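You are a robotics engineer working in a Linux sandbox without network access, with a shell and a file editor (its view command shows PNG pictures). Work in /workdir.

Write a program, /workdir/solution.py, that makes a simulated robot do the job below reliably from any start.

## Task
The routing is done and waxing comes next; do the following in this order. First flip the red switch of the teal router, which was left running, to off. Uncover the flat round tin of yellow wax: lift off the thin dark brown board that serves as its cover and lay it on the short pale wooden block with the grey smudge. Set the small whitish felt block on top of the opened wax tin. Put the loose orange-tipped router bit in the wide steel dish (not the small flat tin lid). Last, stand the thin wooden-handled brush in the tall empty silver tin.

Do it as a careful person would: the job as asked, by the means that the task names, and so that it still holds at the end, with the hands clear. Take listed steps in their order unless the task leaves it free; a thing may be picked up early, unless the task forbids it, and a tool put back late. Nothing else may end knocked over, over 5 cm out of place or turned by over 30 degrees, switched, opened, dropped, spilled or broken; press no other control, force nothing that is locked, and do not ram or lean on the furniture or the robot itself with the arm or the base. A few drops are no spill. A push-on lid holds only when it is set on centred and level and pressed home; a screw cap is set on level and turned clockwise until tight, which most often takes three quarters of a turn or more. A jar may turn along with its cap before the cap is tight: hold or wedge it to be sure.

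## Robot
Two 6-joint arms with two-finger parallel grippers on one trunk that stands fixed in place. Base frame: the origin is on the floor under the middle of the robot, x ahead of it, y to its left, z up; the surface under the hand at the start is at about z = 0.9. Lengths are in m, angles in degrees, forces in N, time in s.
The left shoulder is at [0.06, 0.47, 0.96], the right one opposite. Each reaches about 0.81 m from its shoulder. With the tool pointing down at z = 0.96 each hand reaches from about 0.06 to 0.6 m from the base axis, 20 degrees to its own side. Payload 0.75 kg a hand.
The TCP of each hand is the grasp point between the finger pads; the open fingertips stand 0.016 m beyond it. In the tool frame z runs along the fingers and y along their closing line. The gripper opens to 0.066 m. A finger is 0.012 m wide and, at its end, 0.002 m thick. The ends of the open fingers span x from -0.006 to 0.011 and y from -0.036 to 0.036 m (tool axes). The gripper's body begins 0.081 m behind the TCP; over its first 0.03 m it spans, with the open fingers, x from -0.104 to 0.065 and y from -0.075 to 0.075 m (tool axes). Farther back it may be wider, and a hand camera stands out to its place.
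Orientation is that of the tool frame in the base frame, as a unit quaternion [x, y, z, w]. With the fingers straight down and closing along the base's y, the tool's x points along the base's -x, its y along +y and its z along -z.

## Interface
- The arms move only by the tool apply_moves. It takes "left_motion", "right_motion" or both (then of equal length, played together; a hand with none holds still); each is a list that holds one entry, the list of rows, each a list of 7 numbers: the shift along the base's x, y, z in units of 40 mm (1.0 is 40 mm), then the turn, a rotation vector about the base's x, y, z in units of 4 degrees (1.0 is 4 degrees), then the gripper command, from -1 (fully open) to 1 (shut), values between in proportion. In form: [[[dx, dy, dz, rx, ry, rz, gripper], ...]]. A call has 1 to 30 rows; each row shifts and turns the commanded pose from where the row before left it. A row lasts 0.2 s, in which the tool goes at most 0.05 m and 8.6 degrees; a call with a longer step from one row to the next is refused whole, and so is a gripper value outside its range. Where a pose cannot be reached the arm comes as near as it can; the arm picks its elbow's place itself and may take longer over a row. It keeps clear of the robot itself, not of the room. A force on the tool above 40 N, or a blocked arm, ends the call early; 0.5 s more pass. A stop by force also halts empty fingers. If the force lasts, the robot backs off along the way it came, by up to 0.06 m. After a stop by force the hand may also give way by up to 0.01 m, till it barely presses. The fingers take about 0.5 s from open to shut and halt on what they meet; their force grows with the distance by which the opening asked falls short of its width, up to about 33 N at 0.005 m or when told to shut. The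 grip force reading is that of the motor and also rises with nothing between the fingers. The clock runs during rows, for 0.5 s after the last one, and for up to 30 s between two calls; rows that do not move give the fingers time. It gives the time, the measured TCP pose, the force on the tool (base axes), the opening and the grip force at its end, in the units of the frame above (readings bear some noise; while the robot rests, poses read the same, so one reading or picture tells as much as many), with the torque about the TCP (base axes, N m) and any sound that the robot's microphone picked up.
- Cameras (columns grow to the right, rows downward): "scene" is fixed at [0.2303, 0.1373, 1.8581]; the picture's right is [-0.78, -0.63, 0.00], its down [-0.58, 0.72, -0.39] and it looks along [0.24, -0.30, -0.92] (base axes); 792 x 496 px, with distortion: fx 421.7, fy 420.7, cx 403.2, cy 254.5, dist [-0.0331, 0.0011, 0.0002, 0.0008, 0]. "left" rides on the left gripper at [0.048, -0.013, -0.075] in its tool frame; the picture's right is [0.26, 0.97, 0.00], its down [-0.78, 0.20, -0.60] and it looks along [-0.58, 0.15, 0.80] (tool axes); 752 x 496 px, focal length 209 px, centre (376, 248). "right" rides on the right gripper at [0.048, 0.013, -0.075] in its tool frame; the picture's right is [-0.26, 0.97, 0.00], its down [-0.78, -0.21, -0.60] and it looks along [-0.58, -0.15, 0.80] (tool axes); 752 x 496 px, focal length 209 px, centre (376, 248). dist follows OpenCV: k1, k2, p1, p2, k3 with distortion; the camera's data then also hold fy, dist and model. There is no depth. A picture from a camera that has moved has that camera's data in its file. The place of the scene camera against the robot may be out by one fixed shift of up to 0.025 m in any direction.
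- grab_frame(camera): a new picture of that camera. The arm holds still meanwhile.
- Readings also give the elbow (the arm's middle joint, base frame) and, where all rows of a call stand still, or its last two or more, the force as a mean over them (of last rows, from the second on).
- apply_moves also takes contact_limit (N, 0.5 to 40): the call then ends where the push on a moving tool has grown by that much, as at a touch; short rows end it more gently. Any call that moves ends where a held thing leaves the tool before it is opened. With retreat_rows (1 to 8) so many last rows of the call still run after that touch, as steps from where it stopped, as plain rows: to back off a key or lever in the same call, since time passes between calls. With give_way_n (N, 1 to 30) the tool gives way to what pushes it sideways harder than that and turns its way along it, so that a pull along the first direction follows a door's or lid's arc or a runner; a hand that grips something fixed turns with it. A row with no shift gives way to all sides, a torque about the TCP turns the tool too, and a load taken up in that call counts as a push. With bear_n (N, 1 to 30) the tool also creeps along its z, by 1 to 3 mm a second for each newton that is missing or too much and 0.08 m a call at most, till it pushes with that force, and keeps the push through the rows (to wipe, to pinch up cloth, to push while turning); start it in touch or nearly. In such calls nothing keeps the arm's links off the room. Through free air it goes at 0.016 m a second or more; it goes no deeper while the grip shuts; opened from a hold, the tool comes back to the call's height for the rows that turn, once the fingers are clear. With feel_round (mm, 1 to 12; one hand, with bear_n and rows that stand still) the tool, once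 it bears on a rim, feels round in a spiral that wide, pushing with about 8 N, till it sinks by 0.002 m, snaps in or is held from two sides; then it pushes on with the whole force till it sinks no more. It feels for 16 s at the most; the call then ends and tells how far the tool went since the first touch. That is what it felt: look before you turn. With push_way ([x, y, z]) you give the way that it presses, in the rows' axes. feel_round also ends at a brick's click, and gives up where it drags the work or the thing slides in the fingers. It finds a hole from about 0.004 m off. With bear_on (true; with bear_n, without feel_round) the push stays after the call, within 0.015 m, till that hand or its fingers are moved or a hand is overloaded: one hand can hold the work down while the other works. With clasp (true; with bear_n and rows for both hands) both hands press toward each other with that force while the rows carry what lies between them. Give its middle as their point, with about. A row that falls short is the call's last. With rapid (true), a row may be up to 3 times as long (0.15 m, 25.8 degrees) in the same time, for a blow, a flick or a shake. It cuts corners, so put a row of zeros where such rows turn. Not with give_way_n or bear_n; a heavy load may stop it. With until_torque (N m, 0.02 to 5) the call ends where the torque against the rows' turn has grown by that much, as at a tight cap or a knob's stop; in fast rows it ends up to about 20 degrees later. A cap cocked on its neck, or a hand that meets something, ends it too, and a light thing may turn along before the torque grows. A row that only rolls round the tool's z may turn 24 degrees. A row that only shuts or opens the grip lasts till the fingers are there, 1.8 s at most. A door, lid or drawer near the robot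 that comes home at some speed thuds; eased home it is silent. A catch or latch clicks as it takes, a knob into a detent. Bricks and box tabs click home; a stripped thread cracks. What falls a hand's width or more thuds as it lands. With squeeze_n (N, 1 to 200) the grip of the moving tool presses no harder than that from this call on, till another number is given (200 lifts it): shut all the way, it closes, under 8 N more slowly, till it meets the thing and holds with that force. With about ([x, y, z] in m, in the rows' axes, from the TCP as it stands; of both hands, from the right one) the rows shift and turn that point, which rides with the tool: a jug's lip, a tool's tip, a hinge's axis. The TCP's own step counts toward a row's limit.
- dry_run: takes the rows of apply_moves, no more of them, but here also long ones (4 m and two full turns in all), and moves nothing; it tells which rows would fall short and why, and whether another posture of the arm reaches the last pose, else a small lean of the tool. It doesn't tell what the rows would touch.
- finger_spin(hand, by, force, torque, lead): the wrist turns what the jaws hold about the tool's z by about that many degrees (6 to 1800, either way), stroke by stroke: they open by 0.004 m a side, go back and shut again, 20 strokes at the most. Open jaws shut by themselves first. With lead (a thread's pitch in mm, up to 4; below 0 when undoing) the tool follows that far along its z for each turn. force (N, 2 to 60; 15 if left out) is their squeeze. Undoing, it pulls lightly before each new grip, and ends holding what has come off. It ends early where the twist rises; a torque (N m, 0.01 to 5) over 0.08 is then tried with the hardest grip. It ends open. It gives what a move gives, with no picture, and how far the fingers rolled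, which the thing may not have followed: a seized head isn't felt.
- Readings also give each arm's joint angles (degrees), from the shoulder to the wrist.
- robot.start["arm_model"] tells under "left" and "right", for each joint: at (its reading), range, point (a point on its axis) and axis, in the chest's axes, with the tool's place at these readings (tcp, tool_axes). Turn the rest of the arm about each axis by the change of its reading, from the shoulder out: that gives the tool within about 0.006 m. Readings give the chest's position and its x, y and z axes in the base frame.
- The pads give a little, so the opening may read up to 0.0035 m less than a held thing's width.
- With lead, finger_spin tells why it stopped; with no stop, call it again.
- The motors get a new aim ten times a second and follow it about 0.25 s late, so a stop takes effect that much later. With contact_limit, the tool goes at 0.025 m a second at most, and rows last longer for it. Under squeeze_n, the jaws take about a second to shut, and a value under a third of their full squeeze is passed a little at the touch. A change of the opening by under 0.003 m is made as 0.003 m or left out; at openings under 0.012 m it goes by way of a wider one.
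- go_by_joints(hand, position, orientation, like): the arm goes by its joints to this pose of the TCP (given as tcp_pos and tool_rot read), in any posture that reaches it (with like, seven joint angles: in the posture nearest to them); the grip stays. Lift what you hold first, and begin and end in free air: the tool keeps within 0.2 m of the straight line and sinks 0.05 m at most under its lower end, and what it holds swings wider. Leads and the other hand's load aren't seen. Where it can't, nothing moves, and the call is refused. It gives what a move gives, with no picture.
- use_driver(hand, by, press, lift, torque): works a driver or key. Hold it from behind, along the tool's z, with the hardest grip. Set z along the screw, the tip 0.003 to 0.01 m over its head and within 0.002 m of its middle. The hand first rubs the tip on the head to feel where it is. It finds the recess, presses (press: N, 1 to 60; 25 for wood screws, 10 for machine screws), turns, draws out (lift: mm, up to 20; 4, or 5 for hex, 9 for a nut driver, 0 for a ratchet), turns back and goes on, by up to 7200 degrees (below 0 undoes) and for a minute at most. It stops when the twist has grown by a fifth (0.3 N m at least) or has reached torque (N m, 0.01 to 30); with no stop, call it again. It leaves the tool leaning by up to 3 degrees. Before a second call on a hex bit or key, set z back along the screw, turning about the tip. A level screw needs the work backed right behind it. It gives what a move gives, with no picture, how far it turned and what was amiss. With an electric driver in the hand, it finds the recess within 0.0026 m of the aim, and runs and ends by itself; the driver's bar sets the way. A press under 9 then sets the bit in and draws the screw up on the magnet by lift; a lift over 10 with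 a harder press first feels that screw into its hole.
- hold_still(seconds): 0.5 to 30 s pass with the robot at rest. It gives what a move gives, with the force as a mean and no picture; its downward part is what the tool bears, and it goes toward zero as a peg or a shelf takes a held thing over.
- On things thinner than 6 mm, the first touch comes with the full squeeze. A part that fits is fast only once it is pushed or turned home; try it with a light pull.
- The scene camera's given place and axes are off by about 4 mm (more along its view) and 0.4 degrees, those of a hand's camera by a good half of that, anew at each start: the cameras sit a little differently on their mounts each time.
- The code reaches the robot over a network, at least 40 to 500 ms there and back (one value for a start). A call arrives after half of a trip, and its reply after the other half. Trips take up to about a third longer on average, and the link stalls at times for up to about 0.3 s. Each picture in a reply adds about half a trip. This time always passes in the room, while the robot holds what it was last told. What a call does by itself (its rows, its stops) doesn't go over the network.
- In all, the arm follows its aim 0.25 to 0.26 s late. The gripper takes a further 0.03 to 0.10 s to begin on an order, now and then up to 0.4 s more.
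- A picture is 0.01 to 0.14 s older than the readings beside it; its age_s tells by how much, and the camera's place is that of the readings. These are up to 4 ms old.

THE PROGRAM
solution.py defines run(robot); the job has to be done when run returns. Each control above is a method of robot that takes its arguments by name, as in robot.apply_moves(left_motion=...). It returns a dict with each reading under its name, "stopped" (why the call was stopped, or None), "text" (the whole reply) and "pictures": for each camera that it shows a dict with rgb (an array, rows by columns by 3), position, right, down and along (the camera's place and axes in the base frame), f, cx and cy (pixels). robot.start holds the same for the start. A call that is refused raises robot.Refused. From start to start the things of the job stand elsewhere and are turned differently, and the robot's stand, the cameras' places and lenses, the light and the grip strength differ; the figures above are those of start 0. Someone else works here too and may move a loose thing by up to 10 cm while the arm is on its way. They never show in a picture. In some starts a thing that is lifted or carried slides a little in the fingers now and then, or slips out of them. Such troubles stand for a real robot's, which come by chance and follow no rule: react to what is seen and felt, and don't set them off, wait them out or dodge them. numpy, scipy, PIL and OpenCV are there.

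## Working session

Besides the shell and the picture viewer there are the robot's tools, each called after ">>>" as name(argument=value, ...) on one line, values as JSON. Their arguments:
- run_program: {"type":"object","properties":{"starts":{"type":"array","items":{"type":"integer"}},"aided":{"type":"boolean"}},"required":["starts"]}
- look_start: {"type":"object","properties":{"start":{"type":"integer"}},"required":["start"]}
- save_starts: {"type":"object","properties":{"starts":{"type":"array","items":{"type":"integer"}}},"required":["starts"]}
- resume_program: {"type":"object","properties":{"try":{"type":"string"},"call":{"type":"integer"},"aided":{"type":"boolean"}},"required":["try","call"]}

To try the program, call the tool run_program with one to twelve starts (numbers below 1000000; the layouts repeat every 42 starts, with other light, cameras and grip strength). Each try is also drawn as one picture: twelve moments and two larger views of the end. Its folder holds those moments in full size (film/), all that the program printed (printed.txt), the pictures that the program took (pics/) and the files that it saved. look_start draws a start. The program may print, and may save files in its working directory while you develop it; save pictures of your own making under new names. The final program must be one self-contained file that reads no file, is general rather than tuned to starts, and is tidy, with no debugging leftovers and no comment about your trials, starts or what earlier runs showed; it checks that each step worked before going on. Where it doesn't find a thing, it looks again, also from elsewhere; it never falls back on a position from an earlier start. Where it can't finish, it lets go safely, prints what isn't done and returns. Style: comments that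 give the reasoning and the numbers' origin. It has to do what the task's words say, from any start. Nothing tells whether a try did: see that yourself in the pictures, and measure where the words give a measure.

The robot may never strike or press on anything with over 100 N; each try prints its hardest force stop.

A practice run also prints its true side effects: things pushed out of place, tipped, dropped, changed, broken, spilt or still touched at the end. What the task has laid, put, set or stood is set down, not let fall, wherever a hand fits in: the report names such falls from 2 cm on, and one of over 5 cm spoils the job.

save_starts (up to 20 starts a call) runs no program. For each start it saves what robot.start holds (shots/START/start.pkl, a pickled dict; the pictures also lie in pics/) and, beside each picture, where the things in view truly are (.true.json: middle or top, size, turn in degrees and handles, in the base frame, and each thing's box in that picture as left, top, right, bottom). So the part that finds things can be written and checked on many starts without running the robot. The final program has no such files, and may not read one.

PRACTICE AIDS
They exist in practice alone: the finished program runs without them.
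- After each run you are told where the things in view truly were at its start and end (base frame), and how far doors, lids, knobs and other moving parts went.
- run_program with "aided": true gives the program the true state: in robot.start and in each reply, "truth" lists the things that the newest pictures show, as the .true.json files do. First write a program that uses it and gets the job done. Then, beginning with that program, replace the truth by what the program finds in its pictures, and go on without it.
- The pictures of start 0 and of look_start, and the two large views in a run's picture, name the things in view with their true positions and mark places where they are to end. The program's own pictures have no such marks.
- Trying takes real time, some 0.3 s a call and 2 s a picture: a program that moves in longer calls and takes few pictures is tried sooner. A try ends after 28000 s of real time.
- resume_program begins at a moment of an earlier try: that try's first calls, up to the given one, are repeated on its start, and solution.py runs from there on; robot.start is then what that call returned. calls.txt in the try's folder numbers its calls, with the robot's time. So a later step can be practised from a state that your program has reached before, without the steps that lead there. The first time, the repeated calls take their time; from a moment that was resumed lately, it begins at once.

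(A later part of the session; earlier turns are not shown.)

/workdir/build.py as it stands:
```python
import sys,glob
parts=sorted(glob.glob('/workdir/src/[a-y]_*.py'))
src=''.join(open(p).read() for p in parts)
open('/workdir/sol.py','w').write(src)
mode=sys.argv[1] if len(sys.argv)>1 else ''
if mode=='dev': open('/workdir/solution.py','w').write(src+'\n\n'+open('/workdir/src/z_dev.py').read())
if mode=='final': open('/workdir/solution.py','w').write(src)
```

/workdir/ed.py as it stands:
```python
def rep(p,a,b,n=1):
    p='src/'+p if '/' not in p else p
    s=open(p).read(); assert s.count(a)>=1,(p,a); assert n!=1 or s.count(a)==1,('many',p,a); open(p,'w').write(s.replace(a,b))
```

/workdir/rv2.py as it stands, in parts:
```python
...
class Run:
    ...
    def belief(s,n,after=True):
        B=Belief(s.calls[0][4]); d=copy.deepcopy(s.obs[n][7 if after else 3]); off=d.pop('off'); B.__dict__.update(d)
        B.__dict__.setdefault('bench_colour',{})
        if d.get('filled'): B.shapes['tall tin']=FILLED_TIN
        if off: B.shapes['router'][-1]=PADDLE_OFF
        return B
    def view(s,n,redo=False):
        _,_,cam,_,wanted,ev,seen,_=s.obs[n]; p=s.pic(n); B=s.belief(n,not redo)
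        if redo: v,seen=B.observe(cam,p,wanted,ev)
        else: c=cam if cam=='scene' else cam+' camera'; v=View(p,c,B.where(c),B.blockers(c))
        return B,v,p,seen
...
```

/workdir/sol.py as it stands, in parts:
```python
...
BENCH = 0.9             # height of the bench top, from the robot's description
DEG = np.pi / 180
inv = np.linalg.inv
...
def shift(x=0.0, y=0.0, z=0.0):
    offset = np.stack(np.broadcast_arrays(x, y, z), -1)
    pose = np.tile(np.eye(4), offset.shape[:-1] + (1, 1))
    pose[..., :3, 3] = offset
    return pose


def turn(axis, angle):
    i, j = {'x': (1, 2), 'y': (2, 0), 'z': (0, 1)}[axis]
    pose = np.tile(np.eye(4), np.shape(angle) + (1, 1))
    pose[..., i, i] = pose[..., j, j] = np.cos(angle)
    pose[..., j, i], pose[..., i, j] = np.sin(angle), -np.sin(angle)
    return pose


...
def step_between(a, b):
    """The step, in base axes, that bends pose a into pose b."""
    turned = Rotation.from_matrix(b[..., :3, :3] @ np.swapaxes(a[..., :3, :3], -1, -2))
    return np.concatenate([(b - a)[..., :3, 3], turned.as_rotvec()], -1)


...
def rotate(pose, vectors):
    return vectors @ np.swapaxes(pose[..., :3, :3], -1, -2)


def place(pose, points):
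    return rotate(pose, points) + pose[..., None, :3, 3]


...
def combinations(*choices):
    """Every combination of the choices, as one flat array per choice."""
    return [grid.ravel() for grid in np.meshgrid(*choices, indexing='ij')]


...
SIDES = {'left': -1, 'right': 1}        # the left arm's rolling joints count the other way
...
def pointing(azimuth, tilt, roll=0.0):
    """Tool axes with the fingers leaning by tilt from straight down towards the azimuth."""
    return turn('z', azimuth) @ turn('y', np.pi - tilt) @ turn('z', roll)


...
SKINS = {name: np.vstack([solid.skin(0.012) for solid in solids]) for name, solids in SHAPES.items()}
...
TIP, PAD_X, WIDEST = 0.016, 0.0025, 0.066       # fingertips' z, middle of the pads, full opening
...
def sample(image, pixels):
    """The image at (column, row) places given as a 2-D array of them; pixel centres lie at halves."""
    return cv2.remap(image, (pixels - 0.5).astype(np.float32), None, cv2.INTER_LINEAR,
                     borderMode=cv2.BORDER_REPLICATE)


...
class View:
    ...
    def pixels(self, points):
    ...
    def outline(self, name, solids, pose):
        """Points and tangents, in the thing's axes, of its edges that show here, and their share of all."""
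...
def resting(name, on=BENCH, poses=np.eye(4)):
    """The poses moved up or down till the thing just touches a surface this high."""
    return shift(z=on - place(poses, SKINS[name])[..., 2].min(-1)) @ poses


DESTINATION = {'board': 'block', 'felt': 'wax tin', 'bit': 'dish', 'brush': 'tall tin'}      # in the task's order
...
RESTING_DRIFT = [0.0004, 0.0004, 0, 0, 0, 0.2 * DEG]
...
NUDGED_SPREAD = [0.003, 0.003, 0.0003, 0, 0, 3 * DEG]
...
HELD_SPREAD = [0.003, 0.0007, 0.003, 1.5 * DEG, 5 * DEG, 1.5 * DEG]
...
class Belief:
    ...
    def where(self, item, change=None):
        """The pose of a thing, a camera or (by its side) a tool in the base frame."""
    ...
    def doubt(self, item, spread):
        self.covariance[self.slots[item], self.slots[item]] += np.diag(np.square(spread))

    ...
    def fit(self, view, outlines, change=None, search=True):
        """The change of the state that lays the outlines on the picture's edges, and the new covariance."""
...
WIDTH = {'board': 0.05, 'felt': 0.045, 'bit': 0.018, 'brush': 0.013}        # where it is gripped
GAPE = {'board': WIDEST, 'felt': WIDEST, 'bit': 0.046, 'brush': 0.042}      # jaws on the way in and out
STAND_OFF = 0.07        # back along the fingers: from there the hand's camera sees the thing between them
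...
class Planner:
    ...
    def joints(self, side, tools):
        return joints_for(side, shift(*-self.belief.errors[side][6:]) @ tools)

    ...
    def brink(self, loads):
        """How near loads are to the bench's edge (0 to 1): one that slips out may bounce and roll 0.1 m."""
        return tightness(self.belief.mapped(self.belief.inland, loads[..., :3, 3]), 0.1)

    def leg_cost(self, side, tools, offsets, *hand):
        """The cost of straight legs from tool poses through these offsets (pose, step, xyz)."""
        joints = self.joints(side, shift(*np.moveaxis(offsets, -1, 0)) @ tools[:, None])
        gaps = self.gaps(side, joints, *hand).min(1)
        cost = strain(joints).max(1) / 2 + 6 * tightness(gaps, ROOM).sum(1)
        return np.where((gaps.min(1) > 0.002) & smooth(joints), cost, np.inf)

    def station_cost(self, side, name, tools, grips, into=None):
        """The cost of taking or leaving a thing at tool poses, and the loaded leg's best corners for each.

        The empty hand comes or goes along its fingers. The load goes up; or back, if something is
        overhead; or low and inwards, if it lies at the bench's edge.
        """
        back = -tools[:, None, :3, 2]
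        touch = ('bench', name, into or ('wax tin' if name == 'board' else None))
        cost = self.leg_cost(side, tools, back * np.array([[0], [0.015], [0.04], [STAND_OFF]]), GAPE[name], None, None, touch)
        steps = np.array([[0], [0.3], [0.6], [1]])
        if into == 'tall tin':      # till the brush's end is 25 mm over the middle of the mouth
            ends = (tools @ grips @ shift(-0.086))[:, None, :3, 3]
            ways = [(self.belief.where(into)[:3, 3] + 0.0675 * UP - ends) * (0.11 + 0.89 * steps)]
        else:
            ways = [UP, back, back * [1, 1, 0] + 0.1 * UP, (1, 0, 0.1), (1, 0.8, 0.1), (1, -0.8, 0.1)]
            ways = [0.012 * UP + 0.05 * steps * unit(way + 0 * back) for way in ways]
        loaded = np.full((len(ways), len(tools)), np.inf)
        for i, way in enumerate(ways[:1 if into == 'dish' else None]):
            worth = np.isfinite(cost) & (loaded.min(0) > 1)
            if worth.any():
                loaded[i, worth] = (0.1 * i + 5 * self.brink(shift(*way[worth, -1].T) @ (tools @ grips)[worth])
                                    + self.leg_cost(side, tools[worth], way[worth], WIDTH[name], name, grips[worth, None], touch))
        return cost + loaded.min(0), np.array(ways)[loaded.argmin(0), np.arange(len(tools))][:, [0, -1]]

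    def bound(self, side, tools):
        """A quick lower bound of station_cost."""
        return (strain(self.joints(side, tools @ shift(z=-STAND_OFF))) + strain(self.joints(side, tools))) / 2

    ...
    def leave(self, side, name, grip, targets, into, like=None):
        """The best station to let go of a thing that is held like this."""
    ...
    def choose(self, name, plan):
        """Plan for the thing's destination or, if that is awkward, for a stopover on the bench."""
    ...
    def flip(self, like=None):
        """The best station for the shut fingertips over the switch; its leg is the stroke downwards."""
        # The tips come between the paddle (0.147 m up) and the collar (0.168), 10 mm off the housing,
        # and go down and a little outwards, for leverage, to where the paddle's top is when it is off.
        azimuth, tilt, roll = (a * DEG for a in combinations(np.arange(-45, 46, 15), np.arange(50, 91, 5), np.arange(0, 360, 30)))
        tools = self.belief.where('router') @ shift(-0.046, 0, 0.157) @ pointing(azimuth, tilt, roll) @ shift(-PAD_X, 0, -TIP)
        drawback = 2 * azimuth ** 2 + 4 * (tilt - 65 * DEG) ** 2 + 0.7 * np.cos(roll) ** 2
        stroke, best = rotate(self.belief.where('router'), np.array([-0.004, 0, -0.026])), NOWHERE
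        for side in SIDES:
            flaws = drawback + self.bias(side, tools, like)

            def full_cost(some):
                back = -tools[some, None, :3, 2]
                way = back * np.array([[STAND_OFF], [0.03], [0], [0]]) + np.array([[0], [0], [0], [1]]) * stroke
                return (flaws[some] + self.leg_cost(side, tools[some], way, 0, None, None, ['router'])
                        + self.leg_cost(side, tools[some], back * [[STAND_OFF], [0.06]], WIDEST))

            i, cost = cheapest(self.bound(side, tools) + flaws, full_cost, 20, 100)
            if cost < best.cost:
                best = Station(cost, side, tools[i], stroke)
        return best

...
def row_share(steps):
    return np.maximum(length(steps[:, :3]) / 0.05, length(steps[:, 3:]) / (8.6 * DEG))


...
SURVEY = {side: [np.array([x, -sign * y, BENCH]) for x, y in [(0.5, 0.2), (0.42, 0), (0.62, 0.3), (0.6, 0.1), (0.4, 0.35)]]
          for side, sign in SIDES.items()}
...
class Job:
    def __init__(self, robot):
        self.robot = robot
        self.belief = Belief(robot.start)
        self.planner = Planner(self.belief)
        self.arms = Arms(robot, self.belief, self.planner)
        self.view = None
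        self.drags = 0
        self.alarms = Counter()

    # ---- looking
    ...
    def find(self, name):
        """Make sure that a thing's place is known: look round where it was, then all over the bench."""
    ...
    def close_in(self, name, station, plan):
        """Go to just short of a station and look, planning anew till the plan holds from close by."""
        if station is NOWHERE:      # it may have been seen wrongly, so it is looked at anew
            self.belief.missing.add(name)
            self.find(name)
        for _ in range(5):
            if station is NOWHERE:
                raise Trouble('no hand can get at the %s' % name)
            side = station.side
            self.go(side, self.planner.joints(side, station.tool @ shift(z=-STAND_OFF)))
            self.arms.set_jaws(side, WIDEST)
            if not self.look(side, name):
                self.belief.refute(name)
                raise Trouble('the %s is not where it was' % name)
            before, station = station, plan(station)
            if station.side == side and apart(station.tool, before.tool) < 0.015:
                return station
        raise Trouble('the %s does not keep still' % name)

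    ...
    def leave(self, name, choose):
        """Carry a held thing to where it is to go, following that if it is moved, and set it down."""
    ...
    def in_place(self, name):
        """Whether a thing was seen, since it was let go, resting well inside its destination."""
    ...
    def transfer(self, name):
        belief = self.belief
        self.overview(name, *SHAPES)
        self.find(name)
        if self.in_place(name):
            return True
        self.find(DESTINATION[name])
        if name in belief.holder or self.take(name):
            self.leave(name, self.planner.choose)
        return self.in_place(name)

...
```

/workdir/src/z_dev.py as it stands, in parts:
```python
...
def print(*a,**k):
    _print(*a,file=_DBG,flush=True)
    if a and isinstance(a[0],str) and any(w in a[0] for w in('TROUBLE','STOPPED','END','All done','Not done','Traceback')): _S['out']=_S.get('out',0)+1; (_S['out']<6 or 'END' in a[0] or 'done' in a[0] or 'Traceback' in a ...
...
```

```bash
cd /workdir; export OMP_NUM_THREADS=1; python3 - <<'E'
from ed import rep
rep('g_job.py','''        self.alarms = Counter()
''','''        self.alarms = Counter()         # how often each destination has seemed to move
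        self.fallen = set()             # things that have slipped out of the fingers
''')
rep('g_job.py','''        if self.in_place(name):
            return True
        self.find(DESTINATION[name])
''','''        if self.in_place(name) and name not in self.fallen:
            return True
        self.fallen.discard(name)       # even if it fell into place, it gets one try at being set down properly
        self.find(DESTINATION[name])
''')
rep('g_job.py','''                belief.missing.add(name)
            elif belief.opening''','''                belief.missing.add(name)
                self.fallen.add(name)
            elif belief.opening''')
E
python3 build.py; awk 'length>120 {print FILENAME":"FNR": "length}' src/[a-g]*.py | wc -l; awk 'length>120 {print FILENAME":"FNR":"$0}' src/[a-g]*.py | sed 's/^src\///'; python3 -m pyflakes sol.py 2>&1 | head
```

```text
19
b_shapes.py:7:    'silhouette' (dark or rounded bodies), the 'rims' of a cup's mouth and floor, or None (a rough stand-in that only takes up room).
c_seeing.py:149:        across = sample(self.edges, pixels[:, None] + (normals * leeway[:, None])[:, None] * np.linspace(-1, 1, 5)[:, None])
d_belief.py:26:             (resting('felt', BENCH, turn('x', 90 * DEG)), 90, None), (resting('felt', BENCH, turn('y', 90 * DEG)), 90, None)],
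d_belief.py:295:            pose = trial.where(name, trial.fit(view, {name: view.outline(name, self.shapes[name], pose)[:2]}, search=False)[0])
d_belief.py:334:        if name in ('felt', 'bit', 'brush'):    # farther out no hand can grasp them, and other tools lie that look alike
d_belief.py:341:            # A thing that has fallen may lean on another, and the bit may have rolled anywhere. Only a close look can tell.
d_belief.py:361:            self.doubt(name, HELD_SPREAD if name in self.holder else NUDGED_SPREAD if name in wanted[:1] else RESTING_DRIFT)
e_planner.py:77:        yaw, lean = combinations(yaws, np.array([60, 70, 80, 90, 100, 110, 120, 180, 240, 250, 260, 270, 280, 290, 300]) * DEG)
e_planner.py:152:            parts.append(place(tool @ np.broadcast_to(grips, joints.shape[:-1] + (4, 4)).reshape(-1, 4, 4), SKINS[load]))
e_planner.py:183:        cost = self.leg_cost(side, tools, back * np.array([[0], [0.015], [0.04], [STAND_OFF]]), GAPE[name], None, None, touch)
e_planner.py:196:                                    + self.leg_cost(side, tools[worth], way[worth], WIDTH[name], name, grips[worth, None], touch))
e_planner.py:215:            onward = (self.bound(side, targets[0] @ inv(grips[firsts])[:, None]) + targets[1]).min(1, initial=np.inf)[kind]
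e_planner.py:281:        azimuth, tilt, roll = (a * DEG for a in combinations(np.arange(-45, 46, 15), np.arange(50, 91, 5), np.arange(0, 360, 30)))
e_planner.py:282:        tools = self.belief.where('router') @ shift(-0.046, 0, 0.157) @ pointing(azimuth, tilt, roll) @ shift(-PAD_X, 0, -TIP)
e_planner.py:357:        azimuth, tilt, away = combinations(np.arange(-120, 121, 15) * DEG, np.array([0, 15, 30, 45]) * DEG, [0.16, 0.22, 0.28])
f_arms.py:53:        sizes = np.maximum(row_share(step_between(tools[:-1], tools[1:])), np.abs(np.diff(way, axis=0)).max(1) / (12 * DEG))
g_job.py:5:SURVEY = {side: [np.array([x, -sign * y, BENCH]) for x, y in [(0.5, 0.2), (0.42, 0), (0.62, 0.3), (0.6, 0.1), (0.4, 0.35)]]
g_job.py:8:CORNERED = 7        # a grasp that costs more has only millimetres to spare: the felt, which slides well, is drawn out first
g_job.py:231:            station = choose(name, lambda targets, into: planner.leave(side, name, belief.poses[name], targets, into, like))
python3.13: No module named pyflakes
```

```bash
cd /workdir; export OMP_NUM_THREADS=1; cp -r src src_bak2; python3 - <<'E'
from ed import rep
rep('b_shapes.py','''    'silhouette' (dark or rounded bodies), the 'rims' of a cup's mouth and floor, or None (a rough stand-in that only takes up room).
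    A hollow solid is a cup, open at its top.''','''    'silhouette' (dark or rounded bodies), the 'rims' of a cup's mouth and floor, or None (a rough
    stand-in that only takes up room). A hollow solid is a cup, open at its top.''')
rep('c_seeing.py','''        across = sample(self.edges, pixels[:, None] + (normals * leeway[:, None])[:, None] * np.linspace(-1, 1, 5)[:, None])
''','''        offsets = (normals * leeway[:, None])[:, None] * np.linspace(-1, 1, 5)[:, None]
        across = sample(self.edges, pixels[:, None] + offsets)
''')
rep('d_belief.py','''             (resting('felt', BENCH, turn('x', 90 * DEG)), 90, None), (resting('felt', BENCH, turn('y', 90 * DEG)), 90, None)],''',
'''             *[(resting('felt', BENCH, turn(axis, 90 * DEG)), 90, None) for axis in 'xy']],      # on edge''')
rep('d_belief.py','''            pose = trial.where(name, trial.fit(view, {name: view.outline(name, self.shapes[name], pose)[:2]}, search=False)[0])
''','''            change, _ = trial.fit(view, {name: view.outline(name, self.shapes[name], pose)[:2]}, search=False)
            pose = trial.where(name, change)
''')
rep('d_belief.py','''    # farther out no hand can grasp them, and other tools lie that look alike''','''    # farther out no hand can grasp them, and look-alikes lie there''')
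rep('d_belief.py','''            # A thing that has fallen may lean on another, and the bit may have rolled anywhere. Only a close look can tell.
''','''            # A thing that has fallen may lean on another, and the bit may point any way. Only a close look tells.
''')
rep('d_belief.py','''            self.doubt(name, HELD_SPREAD if name in self.holder else NUDGED_SPREAD if name in wanted[:1] else RESTING_DRIFT)
''','''            free_drift = NUDGED_SPREAD if name in wanted[:1] else RESTING_DRIFT
            self.doubt(name, HELD_SPREAD if name in self.holder else free_drift)
''')
rep('e_planner.py','''combinations(yaws, np.array([60, 70, 80, 90, 100, 110, 120, 180, 240, 250, 260, 270, 280, 290, 300]) * DEG)''','''combinations(yaws, np.r_[60:121:10, 180, 240:301:10] * DEG)''')
rep('e_planner.py','''            parts.append(place(tool @ np.broadcast_to(grips, joints.shape[:-1] + (4, 4)).reshape(-1, 4, 4), SKINS[load]))
''','''            grips = np.broadcast_to(grips, joints.shape[:-1] + (4, 4)).reshape(-1, 4, 4)
            parts.append(place(tool @ grips, SKINS[load]))
''')
rep('e_planner.py','''        cost = self.leg_cost(side, tools, back * np.array([[0], [0.015], [0.04], [STAND_OFF]]), GAPE[name], None, None, touch)
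''','''        cost = self.leg_cost(side, tools, back * [[0], [0.015], [0.04], [STAND_OFF]], GAPE[name], None, None, touch)
''')
rep('e_planner.py','''                loaded[i, worth] = (0.1 * i + 5 * self.brink(shift(*way[worth, -1].T) @ (tools @ grips)[worth])
                                    + self.leg_cost(side, tools[worth], way[worth], WIDTH[name], name, grips[worth, None], touch))
''','''                leg = self.leg_cost(side, tools[worth], way[worth], WIDTH[name], name, grips[worth, None], touch)
                loaded[i, worth] = leg + 0.1 * i + 5 * self.brink(shift(*way[worth, -1].T) @ (tools @ grips)[worth])
''')
rep('e_planner.py','''            onward = (self.bound(side, targets[0] @ inv(grips[firsts])[:, None]) + targets[1]).min(1, initial=np.inf)[kind]
''','''            onward = self.bound(side, targets[0] @ inv(grips[firsts])[:, None]) + targets[1]
            onward = onward.min(1, initial=np.inf)[kind]
''')
rep('e_planner.py','''        azimuth, tilt, roll = (a * DEG for a in combinations(np.arange(-45, 46, 15), np.arange(50, 91, 5), np.arange(0, 360, 30)))
        tools = self.belief.where('router') @ shift(-0.046, 0, 0.157) @ pointing(azimuth, tilt, roll) @ shift(-PAD_X, 0, -TIP)
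''','''        router = self.belief.where('router')
        azimuth, tilt, roll = combinations(np.r_[-45:46:15] * DEG, np.r_[50:91:5] * DEG, np.r_[0:360:30] * DEG)
        tools = router @ shift(-0.046, 0, 0.157) @ pointing(azimuth, tilt, roll) @ shift(-PAD_X, 0, -TIP)
''')
rep('e_planner.py',"rotate(self.belief.where('router'), np.array([-0.004, 0, -0.026]))","rotate(router, np.array([-0.004, 0, -0.026]))")
rep('e_planner.py','''combinations(np.arange(-120, 121, 15) * DEG, np.array([0, 15, 30, 45]) * DEG, [0.16, 0.22, 0.28])''','''combinations(np.r_[-120:121:15] * DEG, np.r_[0:46:15] * DEG, [0.16, 0.22, 0.28])''')
rep('f_arms.py','''        sizes = np.maximum(row_share(step_between(tools[:-1], tools[1:])), np.abs(np.diff(way, axis=0)).max(1) / (12 * DEG))
''','''        joint_share = np.abs(np.diff(way, axis=0)).max(1) / (12 * DEG)      # nor does any joint turn much faster
        sizes = np.maximum(row_share(step_between(tools[:-1], tools[1:])), joint_share)
''')
rep('g_job.py','''SURVEY = {side: [np.array([x, -sign * y, BENCH]) for x, y in [(0.5, 0.2), (0.42, 0), (0.62, 0.3), (0.6, 0.1), (0.4, 0.35)]]
          for side, sign in SIDES.items()}
ATTEMPTS = 8
CORNERED = 7        # a grasp that costs more has only millimetres to spare: the felt, which slides well, is drawn out first
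''','''SURVEY = {side: shift([0.5, 0.42, 0.62, 0.6, 0.4], -sign * np.array([0.2, 0, 0.3, 0.1, 0.35]), BENCH)[:, :3, 3]
          for side, sign in SIDES.items()}
ATTEMPTS = 8
# A grasp that costs more than this has only millimetres to spare. The felt, which slides well, is then drawn out first.
CORNERED = 7
''')
rep('g_job.py','''            station = choose(name, lambda targets, into: planner.leave(side, name, belief.poses[name], targets, into, like))
''','''            grip = belief.poses[name]
            station = choose(name, lambda targets, into: planner.leave(side, name, grip, targets, into, like))
''')
E
python3 build.py; awk 'length>120 {print FILENAME":"FNR":"$0}' src/[a-g]*.py; python3 -c "
from sol import *
print(SURVEY)"; cat tmove.py | head -50
```

```text
{'left': array([[0.5 , 0.2 , 0.9 ],
       [0.42, 0.  , 0.9 ],
       [0.62, 0.3 , 0.9 ],
       [0.6 , 0.1 , 0.9 ],
       [0.4 , 0.35, 0.9 ]]), 'right': array([[ 0.5 , -0.2 ,  0.9 ],
       [ 0.42, -0.  ,  0.9 ],
       [ 0.62, -0.3 ,  0.9 ],
       [ 0.6 , -0.1 ,  0.9 ],
       [ 0.4 , -0.35,  0.9 ]])}
"""planner coverage when a thing has been moved by 5-10 cm"""
from tplan import *
rng=np.random.default_rng(1); bad=Counter(); tot=Counter()
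what=sys.argv[2].split(',')
for s in eval(sys.argv[1]):
    for mv in what:
      for rep_ in range(int(sys.argv[3])):
        B=world(s); P=Planner(B)
        n=mv if mv in DESTINATION else [k for k,v in DESTINATION.items() if v==mv][0]
        for k in DESTINATION:
            if k==n: break
            B.put(k,goals(k,B.where(DESTINATION[k]))[0][0],RESTING_SPREAD)
        for _ in range(30):
            a=rng.uniform(0,6.283); r=rng.uniform(.05,.1); d=np.array([np.cos(a),np.sin(a),0])*r
            sw=place(B.where(mv),SKINS[mv])+np.linspace(.3,1,5)[:,None,None]*d
            if min(P.distances(sw,o).min() for o in B.things() if o!=mv and not(mv=='wax tin' and o=='board'))>.004 and B.mapped(B.inland,sw[-1]).min()>.005: break
        else: continue
        B.put(mv,shift(*d)@B.where(mv),RESTING_SPREAD); out=[]; at=B.where(mv)[:2,3]
        sim(B,P,n,out.append); tot[mv]+=1
        worst=[o for o in out if 'NOWHERE' in o or 'DRAG' in o]
        if worst: bad[mv]+=1; print(s,mv,np.round(at,2),'yaw %.0f'%(np.arctan2(*truth(s)[mv][[1,0],0])/DEG),'R',np.round(at-B.where('router')[:2,3],2),' // '.join(o[6:75] for o in worst[:2]),flush=True)
print(tot,bad)
```

```bash
cd /workdir; export OMP_NUM_THREADS=1; python3 build.py dev; cp sol.py sol_t.py; (nohup python3 tmove.py "range(0,40)" "block,tall tin,dish,wax tin,felt,bit" 2 > o1.txt 2>&1 &) ; sleep 1; echo started
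```

```text
started
```

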